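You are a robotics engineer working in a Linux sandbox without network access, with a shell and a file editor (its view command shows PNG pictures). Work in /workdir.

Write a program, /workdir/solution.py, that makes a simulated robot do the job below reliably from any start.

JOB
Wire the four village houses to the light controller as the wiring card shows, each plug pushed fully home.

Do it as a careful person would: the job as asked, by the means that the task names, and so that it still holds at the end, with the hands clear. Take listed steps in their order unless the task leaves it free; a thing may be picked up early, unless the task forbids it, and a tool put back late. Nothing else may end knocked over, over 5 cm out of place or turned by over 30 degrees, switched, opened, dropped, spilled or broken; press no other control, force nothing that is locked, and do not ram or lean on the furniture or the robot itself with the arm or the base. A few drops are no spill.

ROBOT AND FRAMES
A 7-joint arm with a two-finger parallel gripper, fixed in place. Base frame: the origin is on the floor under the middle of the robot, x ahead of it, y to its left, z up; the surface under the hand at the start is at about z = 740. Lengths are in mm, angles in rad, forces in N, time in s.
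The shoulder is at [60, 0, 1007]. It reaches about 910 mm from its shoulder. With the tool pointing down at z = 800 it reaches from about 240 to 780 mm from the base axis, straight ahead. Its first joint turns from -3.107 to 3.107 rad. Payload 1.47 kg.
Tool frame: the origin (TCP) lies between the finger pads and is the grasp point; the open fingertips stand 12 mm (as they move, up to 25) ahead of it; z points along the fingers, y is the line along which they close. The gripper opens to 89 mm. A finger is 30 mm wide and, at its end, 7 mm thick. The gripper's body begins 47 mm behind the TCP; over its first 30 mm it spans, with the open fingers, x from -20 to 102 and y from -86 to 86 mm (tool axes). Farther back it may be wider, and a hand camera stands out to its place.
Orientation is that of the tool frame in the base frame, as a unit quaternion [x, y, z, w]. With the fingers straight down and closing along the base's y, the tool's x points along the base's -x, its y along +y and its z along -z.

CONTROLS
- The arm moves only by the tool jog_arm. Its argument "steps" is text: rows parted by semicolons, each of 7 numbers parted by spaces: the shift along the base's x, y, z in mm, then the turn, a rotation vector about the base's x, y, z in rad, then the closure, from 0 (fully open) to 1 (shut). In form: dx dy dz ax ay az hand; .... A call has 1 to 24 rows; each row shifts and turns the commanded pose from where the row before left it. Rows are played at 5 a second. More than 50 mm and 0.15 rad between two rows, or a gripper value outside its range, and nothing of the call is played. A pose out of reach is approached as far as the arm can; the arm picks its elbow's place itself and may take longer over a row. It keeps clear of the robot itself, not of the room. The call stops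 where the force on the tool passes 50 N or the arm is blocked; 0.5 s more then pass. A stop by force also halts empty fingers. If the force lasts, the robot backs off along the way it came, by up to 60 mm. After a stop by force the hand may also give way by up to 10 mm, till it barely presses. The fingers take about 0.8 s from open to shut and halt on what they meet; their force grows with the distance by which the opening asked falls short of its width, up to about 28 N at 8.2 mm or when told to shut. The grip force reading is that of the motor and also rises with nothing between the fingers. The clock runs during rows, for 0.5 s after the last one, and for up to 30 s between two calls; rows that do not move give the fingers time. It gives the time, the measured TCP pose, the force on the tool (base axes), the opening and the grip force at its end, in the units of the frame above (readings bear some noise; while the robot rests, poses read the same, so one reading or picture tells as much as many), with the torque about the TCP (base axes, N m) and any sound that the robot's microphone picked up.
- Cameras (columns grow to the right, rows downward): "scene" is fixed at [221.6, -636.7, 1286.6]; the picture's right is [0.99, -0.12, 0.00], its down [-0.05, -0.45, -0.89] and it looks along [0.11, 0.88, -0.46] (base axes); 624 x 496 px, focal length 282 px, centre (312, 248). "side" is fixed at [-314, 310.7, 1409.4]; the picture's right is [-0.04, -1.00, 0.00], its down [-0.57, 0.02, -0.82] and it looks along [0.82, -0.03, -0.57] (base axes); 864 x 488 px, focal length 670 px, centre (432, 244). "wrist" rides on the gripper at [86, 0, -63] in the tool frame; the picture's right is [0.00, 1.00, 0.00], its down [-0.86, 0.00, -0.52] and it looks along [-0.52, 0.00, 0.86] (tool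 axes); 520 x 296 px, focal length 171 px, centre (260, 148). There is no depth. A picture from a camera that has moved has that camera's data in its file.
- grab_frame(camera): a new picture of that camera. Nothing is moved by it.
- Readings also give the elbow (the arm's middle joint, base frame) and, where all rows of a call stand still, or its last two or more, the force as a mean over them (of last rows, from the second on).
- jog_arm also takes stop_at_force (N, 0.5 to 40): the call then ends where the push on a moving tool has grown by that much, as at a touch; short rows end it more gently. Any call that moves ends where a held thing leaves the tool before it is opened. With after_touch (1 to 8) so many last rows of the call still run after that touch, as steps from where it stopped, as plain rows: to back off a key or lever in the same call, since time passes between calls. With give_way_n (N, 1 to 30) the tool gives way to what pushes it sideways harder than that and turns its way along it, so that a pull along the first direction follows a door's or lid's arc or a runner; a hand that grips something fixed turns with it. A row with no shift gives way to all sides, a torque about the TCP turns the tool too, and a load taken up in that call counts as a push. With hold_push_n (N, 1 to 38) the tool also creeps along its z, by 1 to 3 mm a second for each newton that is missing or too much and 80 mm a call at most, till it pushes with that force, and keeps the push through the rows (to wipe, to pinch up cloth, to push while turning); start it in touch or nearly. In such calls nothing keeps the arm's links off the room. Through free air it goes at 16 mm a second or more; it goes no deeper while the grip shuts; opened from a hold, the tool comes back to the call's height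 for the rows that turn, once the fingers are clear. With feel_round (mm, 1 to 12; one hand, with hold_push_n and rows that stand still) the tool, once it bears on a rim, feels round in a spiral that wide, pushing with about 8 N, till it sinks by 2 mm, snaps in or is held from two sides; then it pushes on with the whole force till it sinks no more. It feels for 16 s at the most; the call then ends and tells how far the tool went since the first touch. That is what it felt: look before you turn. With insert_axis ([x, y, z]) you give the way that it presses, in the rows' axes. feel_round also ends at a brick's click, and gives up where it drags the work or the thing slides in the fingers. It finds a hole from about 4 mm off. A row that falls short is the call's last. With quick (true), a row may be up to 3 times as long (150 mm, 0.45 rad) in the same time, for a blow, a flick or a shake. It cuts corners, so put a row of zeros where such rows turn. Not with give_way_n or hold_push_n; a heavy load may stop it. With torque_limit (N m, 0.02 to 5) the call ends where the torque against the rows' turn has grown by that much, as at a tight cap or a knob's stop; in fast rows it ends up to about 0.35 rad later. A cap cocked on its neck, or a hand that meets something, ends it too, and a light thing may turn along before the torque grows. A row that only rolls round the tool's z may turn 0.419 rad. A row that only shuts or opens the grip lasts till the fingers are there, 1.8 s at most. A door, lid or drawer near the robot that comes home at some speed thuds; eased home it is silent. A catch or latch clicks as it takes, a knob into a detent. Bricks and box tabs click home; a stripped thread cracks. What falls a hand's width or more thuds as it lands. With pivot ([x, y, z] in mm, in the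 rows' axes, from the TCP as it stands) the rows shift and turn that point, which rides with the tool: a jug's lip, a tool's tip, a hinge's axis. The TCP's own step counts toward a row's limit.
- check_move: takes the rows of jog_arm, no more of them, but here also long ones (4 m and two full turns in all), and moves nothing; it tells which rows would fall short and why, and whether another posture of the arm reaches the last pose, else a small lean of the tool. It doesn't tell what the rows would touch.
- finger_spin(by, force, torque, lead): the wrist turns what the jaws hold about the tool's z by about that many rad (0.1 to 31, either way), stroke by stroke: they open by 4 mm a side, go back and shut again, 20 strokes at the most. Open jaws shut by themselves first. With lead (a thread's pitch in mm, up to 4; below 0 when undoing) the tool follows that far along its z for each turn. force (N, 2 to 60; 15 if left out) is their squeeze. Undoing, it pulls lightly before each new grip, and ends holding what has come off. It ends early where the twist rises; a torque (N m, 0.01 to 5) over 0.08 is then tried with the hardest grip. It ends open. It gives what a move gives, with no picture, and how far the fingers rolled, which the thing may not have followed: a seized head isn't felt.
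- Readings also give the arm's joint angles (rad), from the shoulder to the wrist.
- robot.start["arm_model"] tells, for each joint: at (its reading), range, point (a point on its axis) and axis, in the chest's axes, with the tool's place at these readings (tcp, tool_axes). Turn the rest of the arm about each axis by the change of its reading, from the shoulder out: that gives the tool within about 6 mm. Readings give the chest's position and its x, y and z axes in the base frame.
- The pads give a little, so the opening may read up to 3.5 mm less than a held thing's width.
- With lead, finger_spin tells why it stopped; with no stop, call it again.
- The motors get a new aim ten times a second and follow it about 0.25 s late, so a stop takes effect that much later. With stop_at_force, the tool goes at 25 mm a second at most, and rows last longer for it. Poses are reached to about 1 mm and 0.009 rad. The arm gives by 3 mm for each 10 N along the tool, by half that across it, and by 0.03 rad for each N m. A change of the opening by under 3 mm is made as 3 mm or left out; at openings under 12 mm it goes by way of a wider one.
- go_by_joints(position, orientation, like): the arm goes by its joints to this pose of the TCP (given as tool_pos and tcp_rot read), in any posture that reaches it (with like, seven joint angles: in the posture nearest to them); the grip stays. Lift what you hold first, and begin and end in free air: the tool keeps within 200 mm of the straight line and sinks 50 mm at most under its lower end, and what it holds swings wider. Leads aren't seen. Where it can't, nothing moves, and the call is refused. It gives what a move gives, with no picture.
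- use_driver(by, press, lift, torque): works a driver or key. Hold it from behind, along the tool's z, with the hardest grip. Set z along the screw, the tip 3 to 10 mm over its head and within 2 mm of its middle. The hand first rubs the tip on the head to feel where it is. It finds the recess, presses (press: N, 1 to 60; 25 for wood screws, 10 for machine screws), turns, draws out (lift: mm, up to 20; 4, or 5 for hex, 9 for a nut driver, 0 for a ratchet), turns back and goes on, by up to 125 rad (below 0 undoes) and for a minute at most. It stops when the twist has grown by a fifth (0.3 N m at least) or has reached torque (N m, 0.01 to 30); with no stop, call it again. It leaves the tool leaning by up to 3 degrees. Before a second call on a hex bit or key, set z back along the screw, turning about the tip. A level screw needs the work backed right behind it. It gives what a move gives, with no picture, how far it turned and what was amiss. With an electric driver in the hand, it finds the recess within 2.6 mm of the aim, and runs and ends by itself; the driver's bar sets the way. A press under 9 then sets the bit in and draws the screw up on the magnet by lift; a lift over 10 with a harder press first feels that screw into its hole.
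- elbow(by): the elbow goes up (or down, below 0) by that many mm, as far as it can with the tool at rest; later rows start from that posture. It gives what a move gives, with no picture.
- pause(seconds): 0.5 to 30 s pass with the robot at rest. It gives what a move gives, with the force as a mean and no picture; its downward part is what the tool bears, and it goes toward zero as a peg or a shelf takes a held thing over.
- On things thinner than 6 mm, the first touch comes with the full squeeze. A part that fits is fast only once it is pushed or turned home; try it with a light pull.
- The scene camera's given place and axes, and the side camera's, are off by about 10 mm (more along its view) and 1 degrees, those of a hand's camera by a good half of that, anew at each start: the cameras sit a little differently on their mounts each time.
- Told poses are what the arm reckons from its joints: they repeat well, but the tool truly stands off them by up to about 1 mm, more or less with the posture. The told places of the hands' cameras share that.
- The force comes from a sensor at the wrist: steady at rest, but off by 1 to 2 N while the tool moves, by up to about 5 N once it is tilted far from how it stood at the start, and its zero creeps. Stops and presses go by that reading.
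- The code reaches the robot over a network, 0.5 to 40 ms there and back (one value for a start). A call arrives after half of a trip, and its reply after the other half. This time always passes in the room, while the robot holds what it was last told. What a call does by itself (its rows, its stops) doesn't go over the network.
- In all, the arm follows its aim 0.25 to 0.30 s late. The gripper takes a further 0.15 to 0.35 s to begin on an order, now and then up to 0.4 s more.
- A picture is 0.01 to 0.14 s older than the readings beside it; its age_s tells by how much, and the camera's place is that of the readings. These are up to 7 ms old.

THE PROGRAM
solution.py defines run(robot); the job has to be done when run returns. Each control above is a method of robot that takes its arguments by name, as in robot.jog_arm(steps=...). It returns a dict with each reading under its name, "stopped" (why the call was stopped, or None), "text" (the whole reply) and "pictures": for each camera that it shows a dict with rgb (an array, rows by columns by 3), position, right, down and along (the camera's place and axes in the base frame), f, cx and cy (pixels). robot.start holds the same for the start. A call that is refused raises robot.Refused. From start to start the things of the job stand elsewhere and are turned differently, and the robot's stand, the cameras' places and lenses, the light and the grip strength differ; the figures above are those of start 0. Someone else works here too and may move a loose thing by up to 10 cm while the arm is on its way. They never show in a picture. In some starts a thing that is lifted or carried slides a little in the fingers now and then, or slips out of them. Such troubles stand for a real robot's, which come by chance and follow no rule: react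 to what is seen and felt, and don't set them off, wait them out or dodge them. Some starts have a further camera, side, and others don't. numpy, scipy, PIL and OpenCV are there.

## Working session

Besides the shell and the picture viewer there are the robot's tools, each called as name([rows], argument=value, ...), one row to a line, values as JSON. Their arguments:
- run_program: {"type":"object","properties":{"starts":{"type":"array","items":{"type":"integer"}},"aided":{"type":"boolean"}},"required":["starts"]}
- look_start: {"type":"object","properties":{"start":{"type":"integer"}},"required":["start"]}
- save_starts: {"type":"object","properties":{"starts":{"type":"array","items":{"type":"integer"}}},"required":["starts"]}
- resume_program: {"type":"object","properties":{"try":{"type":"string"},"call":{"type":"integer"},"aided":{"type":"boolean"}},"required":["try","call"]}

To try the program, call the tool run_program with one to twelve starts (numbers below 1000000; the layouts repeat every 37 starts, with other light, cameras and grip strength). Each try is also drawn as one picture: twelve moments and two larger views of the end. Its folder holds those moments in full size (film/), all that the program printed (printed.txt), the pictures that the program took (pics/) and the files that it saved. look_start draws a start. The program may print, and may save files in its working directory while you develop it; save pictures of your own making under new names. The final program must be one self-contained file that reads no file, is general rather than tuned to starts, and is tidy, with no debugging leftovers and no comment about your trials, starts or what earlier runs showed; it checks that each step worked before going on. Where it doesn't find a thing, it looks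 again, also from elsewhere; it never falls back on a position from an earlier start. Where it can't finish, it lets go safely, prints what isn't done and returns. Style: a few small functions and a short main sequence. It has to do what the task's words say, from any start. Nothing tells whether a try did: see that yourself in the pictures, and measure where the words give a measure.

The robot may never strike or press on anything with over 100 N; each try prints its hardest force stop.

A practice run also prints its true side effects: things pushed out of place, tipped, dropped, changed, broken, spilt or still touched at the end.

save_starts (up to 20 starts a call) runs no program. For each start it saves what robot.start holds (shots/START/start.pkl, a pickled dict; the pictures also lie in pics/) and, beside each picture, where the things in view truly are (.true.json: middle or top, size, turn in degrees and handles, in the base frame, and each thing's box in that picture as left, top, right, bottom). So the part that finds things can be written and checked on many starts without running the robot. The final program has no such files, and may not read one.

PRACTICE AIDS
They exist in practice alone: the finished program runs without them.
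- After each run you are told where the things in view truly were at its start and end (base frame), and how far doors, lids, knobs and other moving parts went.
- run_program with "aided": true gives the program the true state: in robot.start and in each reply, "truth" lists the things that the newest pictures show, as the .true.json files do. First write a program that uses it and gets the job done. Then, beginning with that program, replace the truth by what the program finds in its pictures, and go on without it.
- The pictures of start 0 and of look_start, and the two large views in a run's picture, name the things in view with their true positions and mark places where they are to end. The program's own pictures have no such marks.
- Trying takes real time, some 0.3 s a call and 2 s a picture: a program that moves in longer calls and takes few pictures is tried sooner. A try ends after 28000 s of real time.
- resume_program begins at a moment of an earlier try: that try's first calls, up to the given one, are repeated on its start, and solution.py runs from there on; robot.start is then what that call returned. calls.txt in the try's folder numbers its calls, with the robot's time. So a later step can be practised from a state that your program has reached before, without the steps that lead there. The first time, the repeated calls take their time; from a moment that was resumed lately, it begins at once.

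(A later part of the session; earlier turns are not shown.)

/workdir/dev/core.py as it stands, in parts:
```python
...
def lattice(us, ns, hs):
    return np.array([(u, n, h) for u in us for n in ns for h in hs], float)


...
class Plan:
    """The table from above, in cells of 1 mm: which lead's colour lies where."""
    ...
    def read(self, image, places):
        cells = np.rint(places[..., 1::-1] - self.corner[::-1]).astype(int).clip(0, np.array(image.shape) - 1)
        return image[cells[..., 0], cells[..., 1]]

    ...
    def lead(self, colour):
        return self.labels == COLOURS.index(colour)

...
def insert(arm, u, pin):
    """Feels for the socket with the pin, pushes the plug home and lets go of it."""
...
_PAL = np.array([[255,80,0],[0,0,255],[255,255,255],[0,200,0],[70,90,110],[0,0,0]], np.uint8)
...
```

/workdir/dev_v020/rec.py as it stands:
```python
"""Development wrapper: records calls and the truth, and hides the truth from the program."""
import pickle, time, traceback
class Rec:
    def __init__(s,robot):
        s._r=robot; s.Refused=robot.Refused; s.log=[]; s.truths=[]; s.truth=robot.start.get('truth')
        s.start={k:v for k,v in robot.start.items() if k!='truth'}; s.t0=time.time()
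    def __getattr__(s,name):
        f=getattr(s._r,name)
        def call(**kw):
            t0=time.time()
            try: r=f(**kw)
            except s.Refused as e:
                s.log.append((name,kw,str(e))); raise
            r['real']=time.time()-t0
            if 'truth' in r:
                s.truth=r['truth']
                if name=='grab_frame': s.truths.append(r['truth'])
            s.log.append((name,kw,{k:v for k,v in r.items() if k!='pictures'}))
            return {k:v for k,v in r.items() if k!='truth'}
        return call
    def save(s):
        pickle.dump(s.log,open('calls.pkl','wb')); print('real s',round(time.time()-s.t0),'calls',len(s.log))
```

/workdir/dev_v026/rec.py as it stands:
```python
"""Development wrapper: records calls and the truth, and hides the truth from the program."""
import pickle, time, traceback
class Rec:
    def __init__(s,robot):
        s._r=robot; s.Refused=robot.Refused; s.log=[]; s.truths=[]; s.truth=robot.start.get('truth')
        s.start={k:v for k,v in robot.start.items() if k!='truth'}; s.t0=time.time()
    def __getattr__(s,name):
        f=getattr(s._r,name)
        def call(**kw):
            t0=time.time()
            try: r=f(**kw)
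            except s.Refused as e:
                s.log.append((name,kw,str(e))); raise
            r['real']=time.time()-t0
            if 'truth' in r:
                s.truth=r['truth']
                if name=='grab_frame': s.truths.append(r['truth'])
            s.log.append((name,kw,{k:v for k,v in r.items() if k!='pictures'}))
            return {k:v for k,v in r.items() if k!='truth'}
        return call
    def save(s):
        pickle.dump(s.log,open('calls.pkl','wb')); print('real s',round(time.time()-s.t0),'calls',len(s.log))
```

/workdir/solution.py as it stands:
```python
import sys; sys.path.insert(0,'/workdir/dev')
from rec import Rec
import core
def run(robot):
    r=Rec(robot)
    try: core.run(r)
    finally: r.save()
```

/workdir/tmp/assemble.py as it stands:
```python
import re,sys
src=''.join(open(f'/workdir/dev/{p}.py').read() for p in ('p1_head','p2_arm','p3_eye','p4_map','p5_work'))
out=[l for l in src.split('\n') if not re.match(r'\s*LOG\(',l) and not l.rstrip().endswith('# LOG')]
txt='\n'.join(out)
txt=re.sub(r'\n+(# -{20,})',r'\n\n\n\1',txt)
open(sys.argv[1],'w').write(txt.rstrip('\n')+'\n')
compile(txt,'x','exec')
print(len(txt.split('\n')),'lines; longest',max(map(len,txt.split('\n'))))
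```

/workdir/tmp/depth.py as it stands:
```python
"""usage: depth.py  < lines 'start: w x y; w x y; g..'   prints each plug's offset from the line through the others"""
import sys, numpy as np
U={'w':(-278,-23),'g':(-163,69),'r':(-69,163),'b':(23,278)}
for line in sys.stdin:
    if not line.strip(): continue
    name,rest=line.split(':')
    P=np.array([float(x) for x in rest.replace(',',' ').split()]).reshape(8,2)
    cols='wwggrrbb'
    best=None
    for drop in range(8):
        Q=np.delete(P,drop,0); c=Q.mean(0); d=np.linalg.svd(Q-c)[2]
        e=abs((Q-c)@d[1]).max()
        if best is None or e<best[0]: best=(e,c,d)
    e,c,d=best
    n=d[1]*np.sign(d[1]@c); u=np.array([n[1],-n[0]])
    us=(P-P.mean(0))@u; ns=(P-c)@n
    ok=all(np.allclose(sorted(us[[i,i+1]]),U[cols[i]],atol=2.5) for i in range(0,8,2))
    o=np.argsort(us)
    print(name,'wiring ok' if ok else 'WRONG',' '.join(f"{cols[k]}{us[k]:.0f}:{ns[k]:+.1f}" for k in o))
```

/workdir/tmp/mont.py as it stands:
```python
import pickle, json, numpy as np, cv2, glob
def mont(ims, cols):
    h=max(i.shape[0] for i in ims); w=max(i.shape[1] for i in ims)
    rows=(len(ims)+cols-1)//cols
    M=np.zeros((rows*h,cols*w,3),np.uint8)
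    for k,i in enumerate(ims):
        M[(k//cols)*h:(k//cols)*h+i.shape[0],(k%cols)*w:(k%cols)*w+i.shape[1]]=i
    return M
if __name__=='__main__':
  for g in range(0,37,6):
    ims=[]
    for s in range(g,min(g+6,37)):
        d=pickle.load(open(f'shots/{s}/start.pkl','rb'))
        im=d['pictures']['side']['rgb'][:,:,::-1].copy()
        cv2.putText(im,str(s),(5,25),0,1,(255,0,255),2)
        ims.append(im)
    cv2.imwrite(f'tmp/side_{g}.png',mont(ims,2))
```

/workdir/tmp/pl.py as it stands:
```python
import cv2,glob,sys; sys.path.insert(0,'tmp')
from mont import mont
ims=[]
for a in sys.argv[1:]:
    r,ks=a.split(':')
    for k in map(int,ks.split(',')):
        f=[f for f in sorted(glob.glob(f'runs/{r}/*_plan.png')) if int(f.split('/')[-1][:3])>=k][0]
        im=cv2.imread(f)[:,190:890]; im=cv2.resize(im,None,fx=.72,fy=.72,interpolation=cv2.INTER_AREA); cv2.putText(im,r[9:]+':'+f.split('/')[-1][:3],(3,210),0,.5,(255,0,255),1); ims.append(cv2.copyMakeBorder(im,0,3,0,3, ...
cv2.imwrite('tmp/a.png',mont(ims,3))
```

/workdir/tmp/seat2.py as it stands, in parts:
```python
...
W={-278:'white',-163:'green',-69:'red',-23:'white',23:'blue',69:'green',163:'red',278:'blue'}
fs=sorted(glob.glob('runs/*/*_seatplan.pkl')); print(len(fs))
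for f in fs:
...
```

```bash
cd /workdir; python3 tmp/depth.py <<'E'
187: 519 297 338 477 584 232 420 396 650 165 486 329 551 264 732 84
188: 527 -157 527 98 526 -17 527 -249 527 -343 527 -111 527 -203 526 -458
189: 413 403 232 583 313 502 478 338 544 271 380 435 445 370 625 190
190: 527 -107 527 148 527 33 527 -199 527 -293 527 -61 527 -153 526 -408
191: 519 368 338 548 420 467 584 303 650 236 486 400 551 335 732 155
192: 519 368 338 548 420 467 584 302 650 236 486 400 551 335 732 155
193: 448 367 268 548 349 466 513 302 580 236 416 400 481 335 661 155
194: 483 332 303 513 384 431 548 267 451 365 615 201 516 300 696 119
197: 448 438 268 619 513 373 349 537 579 307 415 471 661 225 480 406
200: 554 332 374 513 455 431 619 267 686 201 521 365 587 300 767 119
201: 374 583 554 403 455 502 619 338 686 271 522 435 587 370 767 190
205: 448 368 268 548 349 466 513 303 415 400 579 236 481 335 661 155
E
grep -v "^  push\|^snags\|^margin\|^inhand\|^seat\|^gripped\|^close\|^turn" runs/029_start205/log.txt | cut -c1-150 | head -150
```

```text
187 wiring ok w-278:-0.4 g-163:+0.3 r-69:-0.4 w-23:+0.3 b23:-0.4 g69:+0.3 r163:-0.4 b278:+0.3
188 wiring ok w-278:-0.3 g-163:-1.1 r-69:+0.0 w-23:+0.1 b23:+0.1 g69:+0.2 r163:+0.3 b278:-0.5
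189 wiring ok w-278:-0.0 g-164:-0.1 r-69:-0.2 w-23:+0.5 b23:-0.2 g69:+0.4 r163:-0.3 b278:-0.4
190 wiring ok w-278:+0.0 g-163:+0.0 r-69:+0.0 w-23:+0.0 b23:+0.0 g69:+0.0 r163:+0.0 b278:-1.0
191 wiring ok w-278:-0.4 g-163:+0.3 r-69:-0.4 w-23:+0.3 b23:-0.4 g69:+0.3 r163:-0.4 b278:+0.3
192 wiring ok w-278:-0.4 g-163:+0.4 r-69:-0.3 w-23:+0.4 b23:-0.3 g70:-0.3 r163:-0.3 b278:+0.4
193 wiring ok w-278:+0.3 g-163:-0.4 r-69:+0.3 w-23:-0.4 b23:+0.3 g69:-0.4 r163:+0.3 b278:+0.3
194 wiring ok w-278:+0.4 g-163:-0.3 r-69:+0.4 w-23:-0.3 b23:+0.4 g69:-0.3 r163:+0.4 b278:-0.3
197 wiring ok w-278:+0.7 g-163:-0.0 r-69:-0.0 w-23:-0.0 b23:-0.0 g69:+0.0 r163:+0.0 b279:+0.0
200 wiring ok w-278:+0.4 g-163:-0.3 r-70:-0.3 w-23:-0.3 b23:+0.4 g69:-0.3 r163:+0.4 b278:-0.4
201 wiring ok w-278:+0.0 g-163:+0.0 r-69:+0.0 w-23:+0.0 b23:+0.0 g69:-0.0 r163:-0.0 b278:-0.0
205 wiring ok w-278:+0.3 g-163:-0.4 r-69:-0.4 w-23:+0.3 b23:+0.3 g69:+0.3 r163:-0.4 b278:+0.3
card 001_card (('red', 'white', 'yellow', 'blue'), ('white', 'green', 'red', 'blue'), (2, 4, 1, 3))
plan 002_plan b(40,-136,-169|0.91) b(31,-93,-171|0.93) r(-98,-166,22|0.90) r(-114,-126,22|0.88) w(-178,-236,-6|0.90) w(-173,-192,-7|0.88) g(-18,-218,-
GO green [  -8.2 -260.7    6.4] -163.00
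outcome in 0 0
plan 004_plan b(31,-92,-171|0.88) b(39,-136,-170|0.86) r(-98,-166,22|0.90) r(-114,-126,22|0.86) w(-179,-236,-8|0.91) w(-173,-193,-7|0.84) g(3,-129,94|
PULL green True [   3.8 -113.6] [   4.8 -174.7   27. ] -1.56 68 [ 100. -240.]
plan 005_plan b(32,-93,-170|0.94) b(40,-136,-171|0.92) r(-97,-166,23|0.89) r(-113,-127,21|0.87) w(-172,-193,-7|0.86) w(-177,-237,-8|0.85) g(125,-216,2
GO green [ 124.9 -216.1    6.4] 69.00
outcome in 0 0
plan 007_plan b(31,-92,-170|0.93) b(39,-135,-169|0.85) r(-114,-126,24|0.81) r(-98,-167,22|0.79) w(-173,-193,-7|0.89) w(-177,-236,-7|0.89) 265.80
GO blue [ 30.7 -92.5   6.4] 278.00
STUCK blue the plug could not be carried to its socket [  43.1 -136.8  105.7] [-0.1  0.1  0. ] 12.90 295.70
plan 010_plan b(34,-152,-154|0.83) r(-96,-166,22|0.88) r(-114,-126,22|0.78) w(-178,-236,-7|0.94) w(-174,-192,-7|0.88) 401.70
GO red [ -96.4 -166.1    6.4] 163.00
outcome in 0 0
plan 012_plan b(35,-154,-156|0.88) b(38,-131,-172|0.69) r(9,-138,-86|0.76) w(-173,-192,-7|0.93) w(-177,-236,-7|0.90) 465.20
PULL red True [  18.4 -152.3] [ -3.1 -54.4  27. ] 5.15 100 [ 200. -135.]
plan 013_plan b(58,-155,-151|0.86) r(114,-118,159|0.67) w(-173,-192,-7|0.92) w(-178,-236,-8|0.92) 541.30
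PULL red True [ 114.2 -118.5] [ 178.4 -136.3   27. ] 2.93 64 [ 220. -210.]
STUCK red something lies under the fingers [ 177.6 -136.4   30. ] [0.4 0.6 1.7] 22.00 558.50
plan 015_plan b(59,-157,-148|0.90) w(-173,-192,-5|0.92) w(-177,-236,-7|0.91) 651.70
PULL red False [ 114.9 -126.5] [153.3 -73.3  27. ] 0.82 516 [ 160. -135.]
STUCK red something lies under the fingers [153.4 -73.8  29.2] [-0.3  0.4  0.2] 21.70 662.40
plan 017_plan b(58,-156,-146|0.90) w(-174,-192,-7|0.92) w(-179,-236,-7|0.90) 763.00
PULL red False [ 124.4 -124.2] [151.1 -70.9  27. ] 0.77 508 [ 160. -135.]
STUCK red a move was stopped [152.9 -90.   79.9] [-0.3  4.4 -2.9] 2.70 787.30
plan 019_plan b(54,-165,-148|0.86) b(145,-115,22|0.77) r(75,-110,-73|0.71) w(-174,-192,-6|0.92) w(-179,-236,-7|0.91) 891.90
PULL red True [  82.3 -105.7] [  25.9 -149.7   27. ] -2.45 80 [ -60. -255.]
STUCK red something lies under the fingers [  26.3 -150.3   36.2] [0.2 0.8 1. ] 22.00 904.50
plan 021_plan b(60,-160,-148|0.89) r(80,-111,-55|0.69) w(-173,-192,-7|0.93) w(-179,-236,-7|0.93) 993.20
PULL blue True [  59.9 -159.9] [252.  -51.8  27. ] 3.26 220 [ 340. -135.]
plan 022_plan b(229,-132,-7|0.75) b(110,-140,-168|0.69) w(-173,-192,-7|0.93) w(-177,-236,-7|0.89) 1060.20
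GO blue [ 229.2 -131.5    6.4] 23.00
STUCK blue the fingers did not close on the plug alone [ 211.4 -128.3   26.9] [-0.4  0.5 -0.2] 5.70 1077.60
plan 025_plan b(107,-141,-163|0.77) b(199,-128,-5|0.67) b(176,-127,170|0.67) r(107,-113,-15|0.68) w(-174,-192,-6|0.92) w(-178,-236,-7|0.92) 1161.20
GO blue [ 198.9 -128.     6.4] 23.00
STUCK blue the plug is not where it was [ 187.1 -127.1  106.3] [ 0.2  0.5 -0.2] 22.00 1171.10
plan 028_plan b(107,-141,-163|0.79) b(179,-127,170|0.69) r(107,-113,-13|0.72) w(-178,-236,-6|0.90) w(-174,-192,-5|0.86) 1267.00
GO blue [ 179.3 -127.5    6.4] 278.00
STUCK blue the plug is not where it was [ 190.2 -129.7  104.8] [-0.1  0.6  0.1] 21.70 1273.00
plan 031_plan b(107,-141,-163|0.78) b(175,-127,170|0.69) r(107,-113,-13|0.69) w(-178,-236,-6|0.89) w(-174,-192,-7|0.90) 1368.10
GO white [-174.3 -192.4    6.4] -278.00
outcome in 0 0
plan 033_plan b(108,-143,-162|0.72) b(187,-126,5|0.71) r(107,-116,-7|0.71) w(-179,-237,-8|0.90) 1428.50
GO white [-178.8 -236.7    6.4] -23.00
outcome in 0 0
plan 035_plan b(108,-143,-162|0.70) b(179,-128,170|0.70) r(106,-116,-8|0.67) 1491.40
PULL red True [ 112.4 -120.1] [167.9 -94.1  27. ] 0.77 500 [ 180. -135.]
STUCK red a move was stopped [165.3 -91.8  48.9] [-1.2  5.  -2.7] 2.30 1508.70
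plan 037_plan b(103,-144,-161|0.79) b(193,-130,164|0.70) r(102,-114,-19|0.73) 1612.90
PULL red True [ 105.5 -131.4] [ 47.9 -78.7  27. ] 5.34 276 [  60. -165.]
plan 038_plan b(190,-128,5|0.73) r(117,-124,40|0.72) 1689.80
PULL red True [ 124.6 -119.3] [  51.8 -174.7   27. ] -2.73 96 [-100. -255.]
STUCK red a move was stopped [ -58.2 -232.7   79.8] [ 1.2  1.3 -0.1] 3.00 1718.00
plan 040_plan b(106,-145,-163|0.83) b(217,-131,-6|0.66) r(13,-209,-4|0.83) 1808.20
PULL red True [  27.5 -215.8] [  48.5 -134.3   27. ] 3.81 372 [ 160. -135.]
STUCK red a move was stopped [ 140.7 -133.6   79.7] [-2.3  1.8 -0.8] 2.70 1833.50
HOOKED [ 136.  -134.5  144.5] [-3.1  3.  -2.8]
plan 042_plan b(72,-116,165|0.87) r(64,-152,12|0.71) 1941.80
PULL red True [  80.4 -151.2] [  12.8 -112.1   27. ] 3.84 176 [   0. -180.]
plan 043_plan b(72,-117,167|0.92) b(232,-133,-3|0.71) r(38,-183,29|0.81) 2015.00
GO blue [  71.7 -116.7    6.4] 23.00
outcome in 0 0
plan 045_plan b(33,-171,-166|0.77) r(43,-184,18|0.78) 2077.20
PULL blue True [  32.6 -171.5] [150.8 -80.8  27. ] 1.74 172 [ 260. -135.]
STUCK blue something lies under the fingers [150.1 -80.4  30.4] [-0.6  1.7  2.6] 21.70 2095.90
plan 047_plan b(31,-171,-172|0.76) r(42,-185,17|0.86) 2211.40
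PULL blue True [  31.1 -170.7] [147.3 -86.5  27. ] 1.64 168 [ 260. -135.]
plan 048_plan r(69,-159,-15|0.81) 2275.40
HAUL blue [array([ 276.6, -297.6])] [ 271.  -255.1   27. ] 4.94
plan 049_plan b(-118,-174,-96|0.90) r(70,-160,-10|0.83) 2368.90
GO blue [-117.6 -173.9    6.4] 278.00
outcome in 0 0
plan 051_plan r(70,-160,-9|0.84) 2435.60
PULL red True [  70.1 -159.8] [  33.2 -105.5   27. ] -2.54 132 [ 240. -165.]
plan 052_plan r(140,-157,126|0.72) 2501.40
PULL red True [ 191.3 -201.1] [190.7 -59.3  27. ] 2.12 224 [ 140. -135.]
STUCK red something lies under the fingers [191.3 -60.3  31. ] [-0.3  1.4  2.9] 21.70 2515.60
TEST -278.00 None
outcome in 0 0
plan 054_plan r(139,-157,127|0.70) 2659.60
PULL red True [  95.8 -161. ] [ 198.9 -169.4   27. ] 4.35 132 [ 340. -255.]
STUCK red something lies under the fingers [ 199.  -168.9   30.3] [-0.9  0.6  1.6] 22.00 2673.70
plan 056_plan r(161,-131,75|0.74) 2770.50
PULL red True [ 101.8 -157.1] [181.3 -58.7  27. ] 2.12 440 [ 160. -135.]
STUCK red a move was stopped [181.2 -59.   54.1] [-0.6 -1.6 -2.7] 2.70 2786.10
plan 058_plan r(161,-131,74|0.77) r(144,-152,-0|0.66) 2890.40
PULL red True [ 161.3 -130.6] [191.5 -64.9  27. ] 1.78 240 [ 260. -150.]
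STUCK red something lies under the fingers [190.9 -64.   32.8] [-0.8  0.4  3.3] 22.00 2904.80
plan 060_plan r(161,-131,77|0.78) 3008.60
PULL red True [ 102.  -156.2] [194.5 -62.2  27. ] 2.02 248 [ 160. -135.]
STUCK red a move was stopped [181.3 -77.7  77.4] [-1.9  3.9 -2.9] 2.70 3029.40
plan 062_plan r(146,-153,-4|0.72) r(162,-131,76|0.71) 3134.40
PULL red True [ 101.  -155.5] [209.9 -89.1  27. ] 1.75 236 [ 200. -150.]
STUCK red something lies under the fingers [210.7 -88.7  30.4] [-0.8  0.4  2.5] 22.40 3147.90
plan 064_plan r(161,-130,76|0.74) 3250.00
PULL red True [ 101.6 -152. ] [204.4 -83.7  27. ] 1.87 392 [ 160. -135.]
STUCK red the fingers missed the cable [204.2 -83.6  28.6] [-2.7  2.6  3. ] 1.10 3266.60
plan 066_plan r(162,-131,75|0.74) 3368.80
PULL red True [ 100.6 -155.9] [197.5 -77.7  27. ] 1.85 404 [ 160. -135.]
STUCK red a move was stopped [182.5 -87.7  77.1] [-2.1  4.7 -2.4] 2.70 3388.60
plan 068_plan r(161,-131,73|0.74) 3495.50
PULL red True [  96.6 -154.5] [198.5 -77.6  27. ] 1.77 408 [ 180. -135.]
STUCK red something lies under the fingers [197.7 -76.2  30.6] [-1.3  2.3  3.6] 22.00 3507.60
TEST -23.00 None
outcome in 0 0
plan 070_plan r(162,-130,75|0.77) 3663.00
PULL red True [  97.6 -154.3] [200.2 -76.9  27. ] 1.80 388 [ 180. -135.]
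STUCK red a move was stopped [195.4 -75.2  75.6] [-2.8  2.  -2.2] 2.70 3681.90
plan 072_plan b(191,-130,170|0.69) r(161,-130,74|0.75) 3787.40
PULL red True [  97.7 -154. ] [202.6 -77.6  27. ] 1.62 396 [ 160. -135.]
STUCK red something lies under the fingers [202.6 -77.6  30.9] [-1.4  1.4  2.8] 21.70 3802.00
plan 074_plan r(162,-129,75|0.78) 3905.50
PULL red True [  97.  -153.2] [201.6 -73.9  27. ] 1.72 396 [ 160. -135.]
STUCK red a move was stopped [197.  -73.   69.1] [-2.4  1.6 -1.9] 2.70 3924.20
plan 076_plan r(162,-130,74|0.79) 4029.30
PULL red True [  99.  -152.4] [204.5 -72.2  27. ] 1.45 392 [ 160. -135.]
STUCK red something lies under the fingers [204.1 -71.9  30.4] [-0.8  1.   2.4] 22.00 4041.60
plan 078_plan b(190,-129,171|0.66) r(162,-130,74|0.76) 4144.90
PULL red True [  97.  -153.3] [198.2 -74.3  27. ] 1.57 408 [ 180. -135.]
STUCK red a move was stopped [193.6 -73.6  73.8] [-3.   2.1 -2.6] 2.70 4162.60
plan 080_plan r(162,-131,73|0.78) r(144,-150,-3|0.66) 4268.60
PULL red True [  97.9 -154.7] [203.6 -73.7  27. ] 1.57 392 [ 160. -135.]
STUCK red something lies under the fingers [203.7 -72.8  31. ] [-1.1  1.3  2.1] 22.40 4280.50
plan 082_plan b(190,-127,169|0.66) r(162,-130,73|0.73) 4383.60
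PULL red True [  98.1 -155.7] [198.9 -66.   27. ] 1.62 400 [ 180. -135.]
STUCK red something lies under the fingers [199.1 -66.1  30.4] [-0.7  1.   2.1] 22.00 4395.60
plan 084_plan r(162,-130,73|0.76) 4498.00
PULL red True [  95.5 -154.6] [194.8 -71.5  27. ] 1.45 400 [ 160. -135.]
STUCK red something lies under the fingers [195.2 -70.8  29.9] [-0.8  0.6  2.2] 21.70 4511.70
TEST -278.00 None
outcome in 0 0
plan 086_plan r(163,-132,73|0.71) r(146,-149,-2|0.68) 4655.30
PULL red True [  98.1 -156.5] [195.3 -76.4  27. ] 1.62 396 [ 160. -135.]
STUCK red a move was stopped [180.9 -88.   77.7] [-2.   4.3 -2.8] 2.70 4681.10
plan 088_plan r(162,-130,69|0.77) 4772.40
GO red [ 161.6 -130.2    6.4] -69.00
STUCK red something lies under the fingers [ 157.7 -139.8   34.2] [-0.6  1.2  1.7] 22.00 4784.40
plan 091_plan r(163,-125,63|0.77) r(139,-150,-6|0.68) 4885.80
PULL red True [  90.1 -150.9] [201.3 -79.   27. ] 1.65 400 [ 160. -135.]
STUCK red something lies under the fingers [200.4 -76.8  31. ] [-1.1  1.8  2.1] 22.40 4897.40
plan 093_plan r(163,-125,62|0.78) r(138,-150,-7|0.68) 4999.20
GO red [ 163.4 -124.7    6.4] -69.00
STUCK red something lies under the fingers [ 157.2 -136.7   30.3] [-0.8  0.9  1.8] 22.00 5012.70
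plan 096_plan r(162,-122,65|0.78) r(139,-148,-2|0.66) 5098.10
PULL red True [  89.6 -153.4] [200.4 -78.6  27. ] 1.57 392 [ 160. -135.]
STUCK red something lies under the fingers [200.2 -77.6  32.3] [-2.   2.1  2.4] 22.40 5110.70
plan 098_plan r(163,-121,63|0.77) 5213.60
GO red [ 162.8 -121.2    6.4] -69.00
STUCK red something lies under the fingers [ 157.7 -135.1   29.7] [-1.5  0.9  2. ] 22.00 5226.30
```

```bash
cd /workdir; python3 tmp/assemble.py solution.py; cp solution.py tmp/solution_v029.py; cp -r dev dev_v029; grep -v "^  push\|^snags\|^margin\|^inhand\|^seat\|^gripped\|^close\|^turn" runs/029_start205/log.txt | cut -c1-130 | sed -n 151,200p; python3 tmp/pl.py 029_start205:7,10,12,13,15,19,22,35,43,49,51,52,56,64,88,104,112,118
```

```text
1026 lines; longest 131
plan 101_plan r(162,-121,63|0.78) 5311.60
PULL red True [  90.7 -151.4] [201.2 -79.   27. ] 1.62 400 [ 160. -135.]
STUCK red a move was stopped [195.6 -78.2  72.4] [-2.5  2.1 -2.3] 2.70 5331.10
plan 103_plan b(189,-133,168|0.69) r(162,-121,61|0.81) 5439.70
GO red [ 162.2 -120.8    6.4] -69.00
STUCK red something lies under the fingers [ 154.9 -132.    30.5] [-0.9  0.2  2.7] 21.70 5453.70
plan 106_plan r(162,-120,62|0.83) 5540.40
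PULL red True [  87.5 -149.8] [201.2 -80.6  27. ] 1.57 388 [ 160. -135.]
plan 107_plan r(148,-64,101|0.81) r(162,-141,37|0.73) 5605.80
GO red [147.5 -63.5   6.4] -69.00
outcome in 0 0
PRESS 278.00 -14
TEST 163.00 None
STUCK red there is no plug in the socket [163.2 -24.9  62.3] [-0.5  0.9  0.3] 0.00 5716.20
plan 110_plan [] 5767.80
PULL red False [ 166.4 -116.6] [ 149.9 -167.6   27. ] -1.60 64 [ 240. -255.]
STUCK red something lies under the fingers [ 150.8 -167.3   39.5] [-0.5  1.1  0.6] 21.70 5779.90
plan 112_plan [] 5876.80
PULL red False [ 176.5 -141.4] [ 136.3 -201.1   27. ] 3.06 116 [ -60. -195.]
STUCK red something lies under the fingers [ 136.2 -201.1   30.6] [-0.7  1.1  1.4] 22.00 5887.20
plan 114_plan [] 5986.20
PULL red False [ 167.1 -130.9] [ 143.6 -199.9   27. ] 3.16 108 [ -60. -255.]
STUCK red something lies under the fingers [ 143.6 -199.6   30.4] [-0.4  1.1  1.9] 22.00 5994.50
plan 116_plan [] 6093.00
PULL red False [ 179.4 -143.5] [ 137.9 -200.3   27. ] 3.09 120 [ -80. -255.]
plan 117_plan [] 6169.10
PULL red False [-198.9 -124.9] [-156.  -147.2   27. ] -0.73 52 [  20. -240.]
plan 118_plan r(137,-265,-36|0.85) 6231.60
GO red [ 136.7 -265.3    6.4] 163.00
STUCK red the plug is not where it was [ 127.8 -259.2  104.9] [-0.4  1.   0.1] 21.70 6250.70
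plan 121_plan r(170,-230,-48|0.89) 6334.60
GO red [ 169.6 -230.5    6.4] 163.00
outcome in 0 0
TEST -278.00 None
outcome in 0 0
PRESS -163.00 -13
PRESS -69.00 -15
PRESS -23.00 -13
PRESS 23.00 -14
PRESS 69.00 -14
PRESS 163.00 -14
PRESS 278.00 -14
plan 124_plan []
home {-278.0: 'white', -163.0: 'green', -69.0: 'red', -23.0: 'white', 23.0: 'blue', 69.0: 'green', 163.0: 'red', 278.0: 'blue'}
```

View /workdir/tmp/a.png

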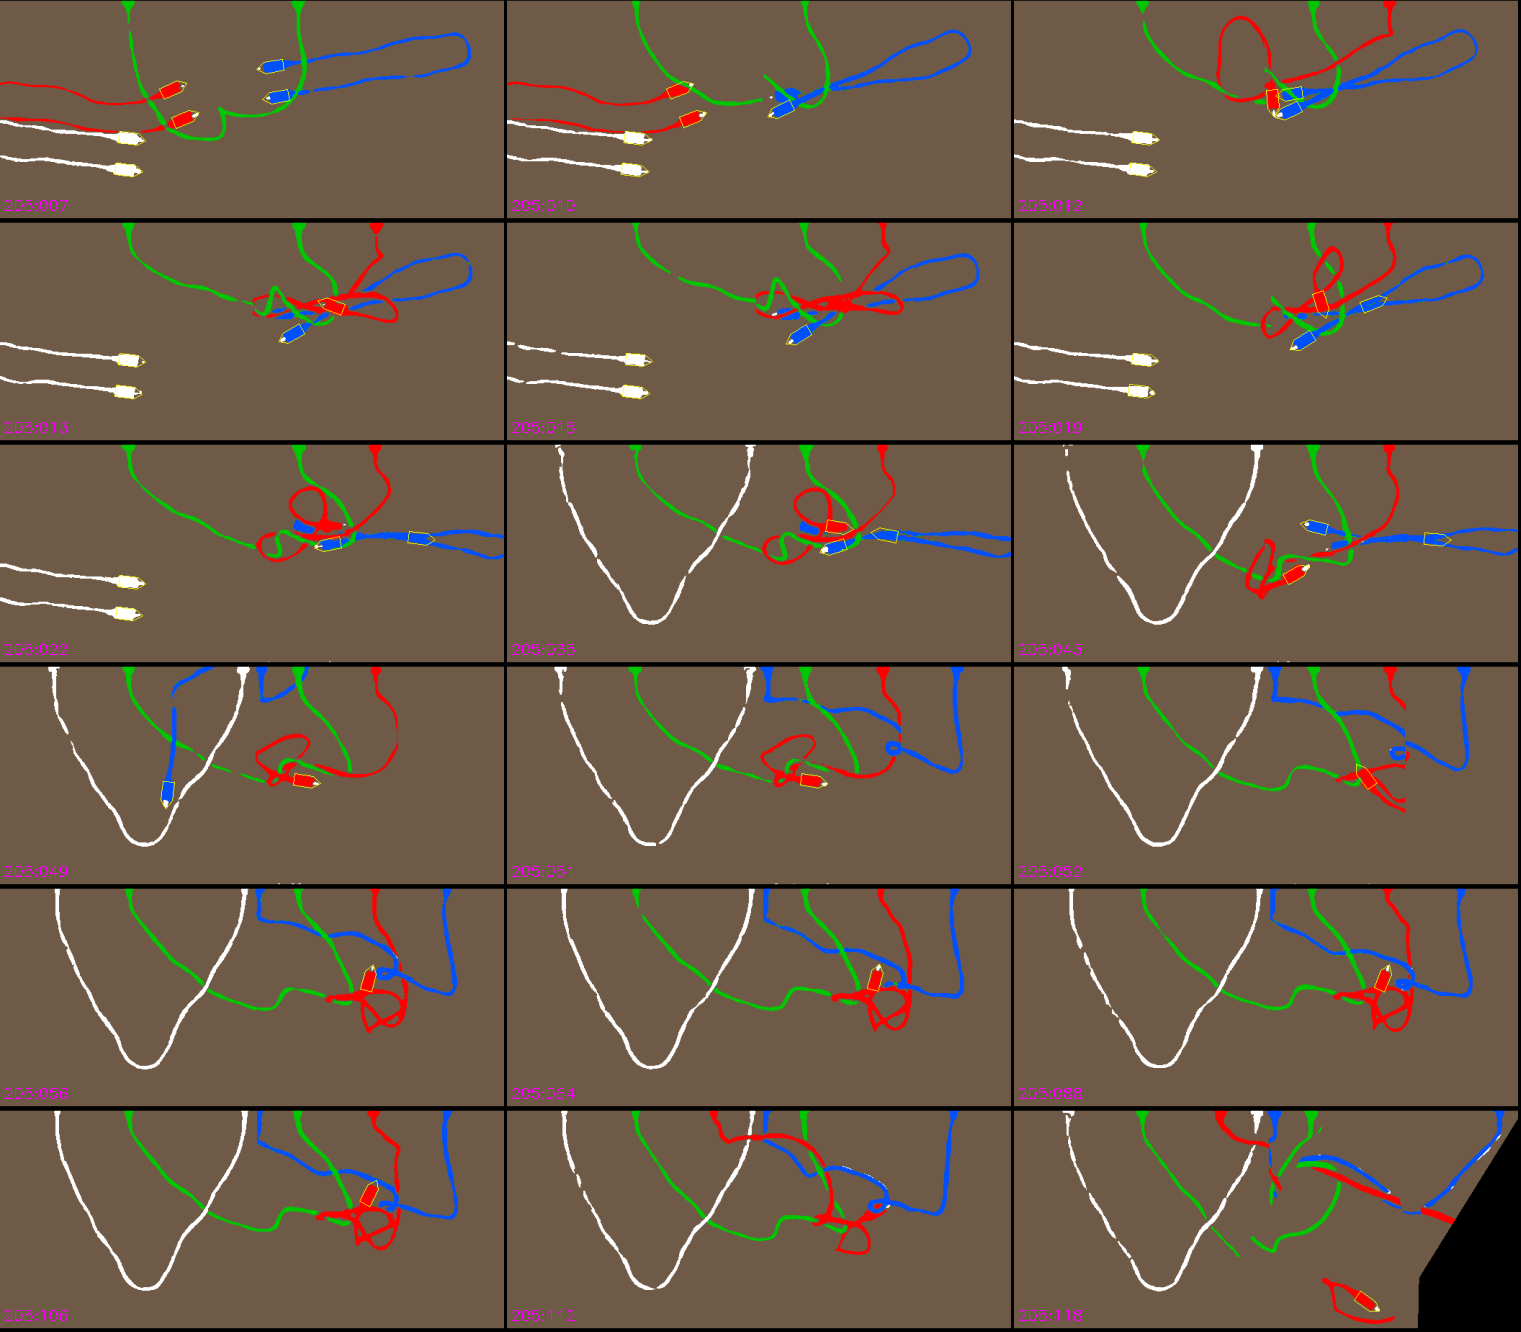

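```bash
cd /workdir; for s in 189 197 193 187; do echo == $s; grep "^plan\|^STUCK\|^PULL\|^HAUL\|^GO\|^TEST\|^CLEAR" runs/029_start$s/log.txt | cut -c1-150 | grep -B2 -A2 STUCK | head -40; done; grep -c PULL runs/029_*/log.txt | tr '\n' ' '
```

```text
== 189
GO white [ -62.8 -223.3    6.4] -23.00
plan 019_plan [] 673.80
STUCK white the cable is nowhere free [ 235.9 -149.4  193.5] [-0.8  0.8 -0.1] 88.80 673.80
plan 021_plan [] 753.60
STUCK white the cable is nowhere free [ 267.  -199.6  173.9] [-0.8  0.9 -0.5] 88.40 753.60
plan 023_plan [] 833.10
STUCK white the cable is nowhere free [ 267.5 -199.2  174.1] [-0.7  0.6 -0.4] 88.80 833.10
plan 025_plan [] 912.70
STUCK white the cable is nowhere free [ 267.1 -199.3  173.6] [-0.6 -0.  -0.1] 88.80 912.70
plan 027_plan [] 992.60
STUCK white the cable is nowhere free [ 267.4 -200.   173.4] [-0.1  0.5  0. ] 88.80 992.60
plan 029_plan [] 1071.60
STUCK white the cable is nowhere free [ 267.8 -199.3  173.8] [-0.6  0.1  0.3] 88.80 1071.60
plan 031_plan [] 1151.80
STUCK white the cable is nowhere free [ 267.  -199.3  173.5] [-0.2  0.4  0.5] 88.80 1151.80
plan 033_plan [] 1232.10
STUCK white the cable is nowhere free [ 266.5 -199.1  174. ] [0.1 0.6 0.4] 88.80 1232.10
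plan 035_plan [] 1311.30
PULL white False [  48.3 -154.5] [ -12.3 -131.1   27. ] 5.94 64 [-160. -150.]
== 197
plan 018_plan g(102,-213,-166|0.81) 596.20
PULL green True [ 102.1 -213. ] [ 151.4 -201.6   27. ] 3.42 48 [ 280. -195.]
STUCK green something lies under the fingers [ 151.1 -201.5   30.4] [0.4 0.2 1.5] 21.60 610.20
plan 020_plan g(102,-216,-159|0.76) 707.60
PULL green True [ 101.8 -215.8] [ 149.6 -198.2   27. ] 3.57 48 [ 340. -195.]
STUCK green something lies under the fingers [ 149.  -197.6   30.4] [0.6 0.2 1.3] 21.90 715.80
plan 022_plan g(101,-217,-158|0.83) 795.80
PULL green True [ 101.4 -216.6] [ 148.6 -197.2   27. ] 3.53 48 [ 300. -180.]
STUCK green something lies under the fingers [ 148.8 -196.8   30.3] [ 0.6 -0.1  1.1] 21.90 805.10
plan 024_plan g(101,-218,-156|0.82) 885.20
PULL green True [  86.8 -217.2] [ 139.6 -203.1   27. ] 3.61 60 [ 300. -195.]
== 193
plan 006_plan b(114,-101,172|0.93) b(109,-145,174|0.89) w(-10,-93,7|0.90) w(-7,-137,5|0.79) g(118,-245,179|0.92) g(119,-201,178|0.92) 166.80
GO white [-10.3 -93.3   6.4] -278.00
STUCK white the plug could not be carried to its socket [ -17.6 -135.3  105.2] [0.1 0.7 0. ] 12.90 202.20
plan 009_plan b(110,-146,171|0.88) b(115,-102,173|0.81) g(119,-247,179|0.92) g(120,-203,178|0.86) 308.60
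GO blue [ 110.4 -146.     6.4] 23.00
--
plan 017_plan w(-10,-136,-3|0.82) g(121,-203,179|0.89) g(125,-235,175|0.78) 628.80
PULL white True [  -9.9 -135.8] [ -79.6 -169.4   27. ] -2.27 88 [-100. -255.]
STUCK white a move was stopped [ -80.6 -173.1   80.9] [ 0.   3.3 -0.1] 2.70 648.90
plan 019_plan w(-8,-135,0|0.77) g(120,-203,178|0.89) g(124,-235,175|0.76) 752.00
PULL white True [  -8.4 -135.3] [ -75.3 -159.8   27. ] -2.24 80 [-140. -240.]
STUCK white a move was stopped [ -77.5 -160.4   80.9] [ 0.9  4.5 -1.2] 2.70 772.10
plan 021_plan w(-11,-135,-1|0.78) g(120,-203,179|0.85) g(124,-235,176|0.75) 860.80
PULL white True [ -10.8 -135.4] [ -93.7 -133.6   27. ] 6.26 80 [-300. -135.]
== 187
plan 005_plan b(9,-81,166|0.75) r(-109,-112,31|0.92) r(-131,-74,30|0.89) w(-105,-250,13|0.92) w(-116,-207,14|0.93) g(5,-205,-148|0.85) g(20,-247,-149|
PULL blue True [ -1.2 -71.3] [  22.6 -110.3   27. ] -1.58 52 [   0. -195.]
STUCK blue a move was stopped [  21.8 -107.8   63.9] [ 0.3  5.2 -2.2] 2.40 201.60
plan 007_plan b(9,-78,168|0.82) r(-131,-73,32|0.91) r(-109,-111,31|0.91) w(-106,-250,14|0.90) w(-116,-207,15|0.92) g(4,-205,-150|0.76) g(20,-247,-149|
PULL blue True [  8.9 -78.2] [ 62.2 -96.8  27. ] -0.51 60 [ 120. -135.]
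runs/029_start187/log.txt:8 runs/029_start188/log.txt:2 runs/029_start189/log.txt:4 runs/029_start190/log.txt:1 runs/029_start191/log.txt:6 runs/029_start192/log.txt:3 runs/029_start193/log.txt:6 runs/029_start194/log.txt:4 runs/029_start197/log.txt:6 runs/029_start200/log.txt:0 runs/029_start201/log.txt:4 runs/029_start205/log.txt:42 
```

```bash
cd /workdir; python3 tmp/pl.py 029_start189:15,17,19,21,23,33,35,36,37 029_start197:18,20,22 029_start193:6,17,19
```

```text
(no output)
```

View /workdir/tmp/a.png

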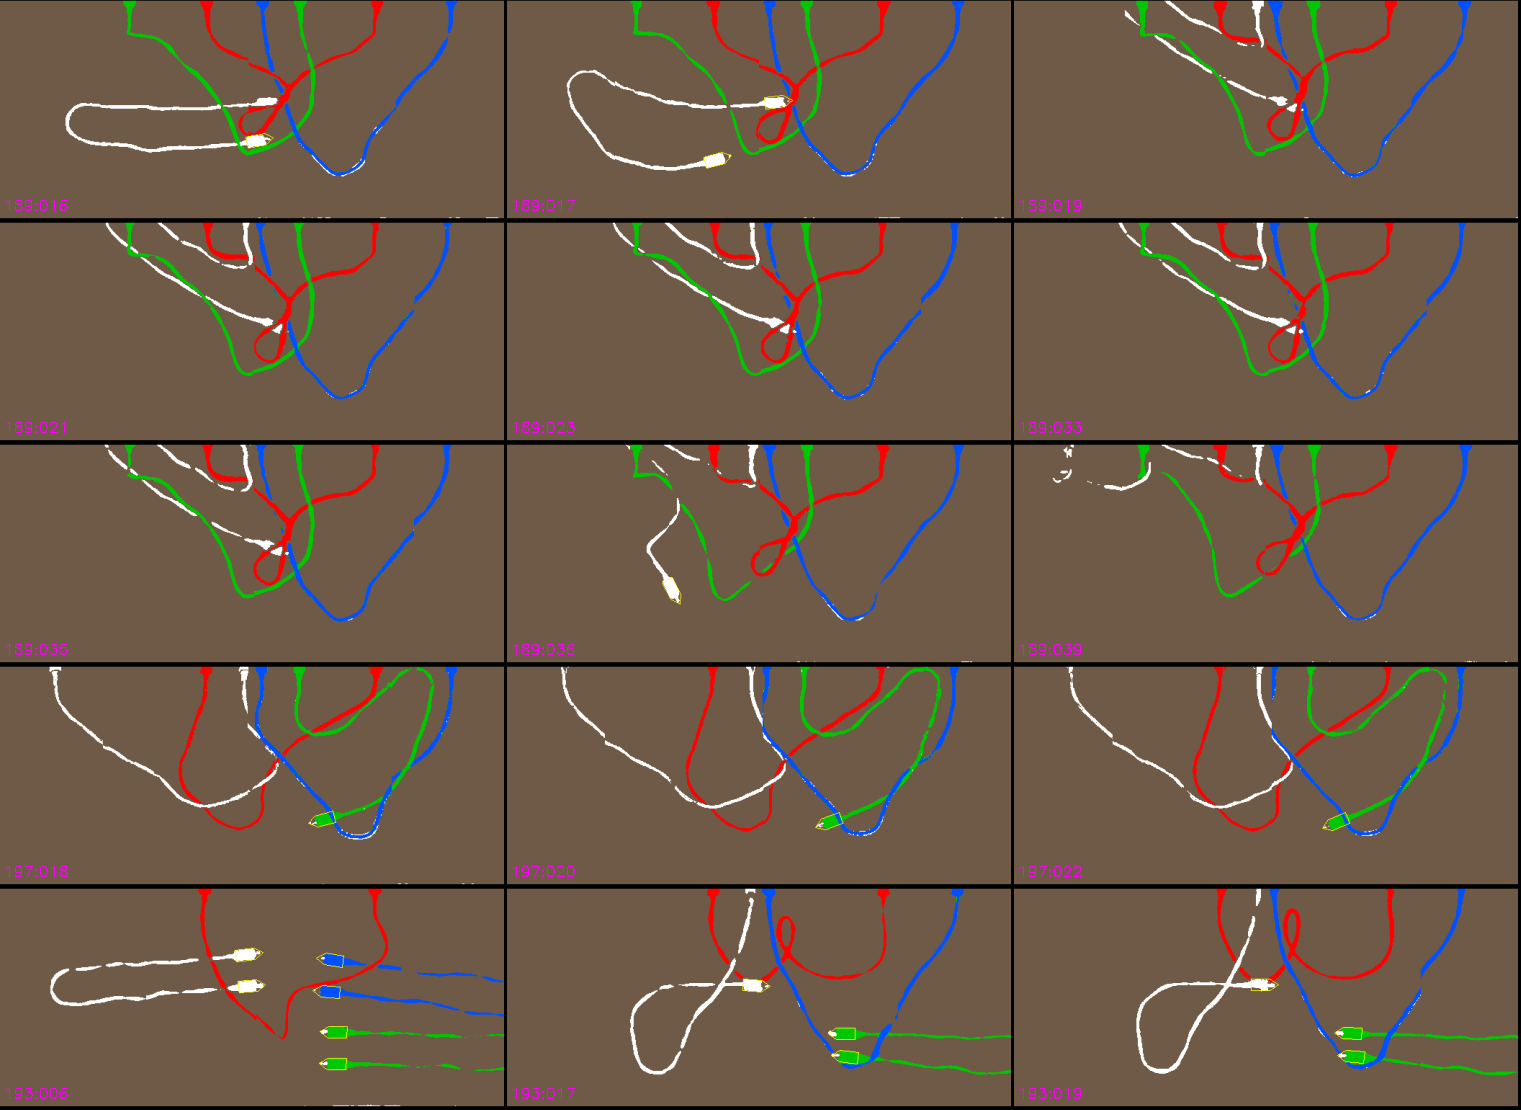

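```bash
cd /workdir; cat > tmp/seat3.py <<'E'
import sys,glob,pickle,numpy as np; sys.path.insert(0,'dev')
import core; from core import *
from collections import Counter
def load(f):
    P=Plan.__new__(Plan); P.labels,P.corner=pickle.load(open(f,'rb')); return P
def mk(mode):
  def seat(self, colour, u):
    ns = np.arange(-3, -48, -1)
    rows = self.read(self.lead(colour), lattice(u + np.arange(-14, 15), ns, [0])).reshape(-1, len(ns))
    middle = 7 + np.convolve(rows[:, 4:20].sum(1), 1 - (np.arange(-7, 8) / 8) ** 2, "valid").argmax()
    if mode==0: wide=rows.sum(0)>9.5
    if mode==1: wide = rows[middle - 6:middle - 4].any(0) & rows[middle + 5:middle + 7].any(0) & (rows[middle - 4:middle + 5].sum(0) > 4)
    if mode==2: wide = rows[middle - 7:middle+8].sum(0)>9.5
    if mode==3: wide = rows[middle - 6:middle+7].sum(0)>9.5
    if mode==4: wide = np.minimum(rows[middle - 6:middle].sum(0),rows[middle+1:middle+7].sum(0))>3.5
    if mode==5: wide = rows[middle - 6:middle+7].sum(0)>8.5
    fits = [(2 * wide[max(k - 16, 0):k].mean() - wide[k:k + 8].mean(), n) for k, n in enumerate(ns) if n < -18]
    return max(fits)[1] + 13 if max(fits)[0] > 1.1 else None
  return seat
W={-278:'white',-163:'green',-69:'red',-23:'white',23:'blue',69:'green',163:'red',278:'blue'}
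fs=sorted(glob.glob('runs/*/*_seatplan.pkl')); print(len(fs))
Ps=[load(f) for f in fs]
R=np.array([[[mk(m)(P,c,u) or np.nan for u,c in W.items()] for P in Ps] for m in range(6)],float)
anyseen=(~np.isnan(R)).any(0)
for m in range(6):
    d=np.nanmedian(np.c_[R[m],np.full(len(Ps),-13)],axis=1)[:,None]-R[m]
    print(m,'missed',(anyseen&np.isnan(R[m])).sum(0),'short>2',(d>2).sum(0),'short>1',(d>1).sum(0),'of',anyseen.sum())
ims=[]
for i,j in np.argwhere(anyseen&np.isnan(R).any(0))[:40]:
    u=list(W)[j]; im=core._PAL[Ps[i].labels][::-1][:60,330+u-25:330+u+25]; im=cv2.resize(im,None,fx=3,fy=3,interpolation=0); cv2.putText(im,''.join('.' if np.isnan(x) else 'x' for x in R[:,i,j])+fs[i][14:21],(2,175),0,.4,(255,0,255)); ims.append(im)
sys.path.insert(0,'tmp'); from mont import mont
cv2.imwrite('tmp/a.png',mont(ims,10))
E
python3 tmp/seat3.py
```

```text
117
0 missed [1 0 0 0 0 0 0 0] short>2 [ 4  0  8  1  1  0 19  2] short>1 [ 5  5 16  3  5 10 29  4] of 743
1 missed [4 0 0 1 0 0 0 0] short>2 [ 2  0  0  2  0  0 19  0] short>1 [ 2  6  0  3  4  4 31  2] of 743
2 missed [1 0 0 0 0 0 0 0] short>2 [ 0  0  6  0  1  0 19  2] short>1 [ 0  5 14  2  4  9 30  5] of 743
3 missed [1 0 0 0 0 0 0 0] short>2 [ 0  0  6  0  1  0 19  2] short>1 [ 0  5 14  2  4  9 30  5] of 743
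4 missed [0 0 0 0 0 0 0 0] short>2 [ 0  3 11  9  6  6 28  1] short>1 [ 4 11 17 14 15 22 41 12] of 743
5 missed [0 0 0 0 0 0 0 0] short>2 [ 3  3 12 10  7  4 24  4] short>1 [13 11 25 17 18 23 35 15] of 743
```

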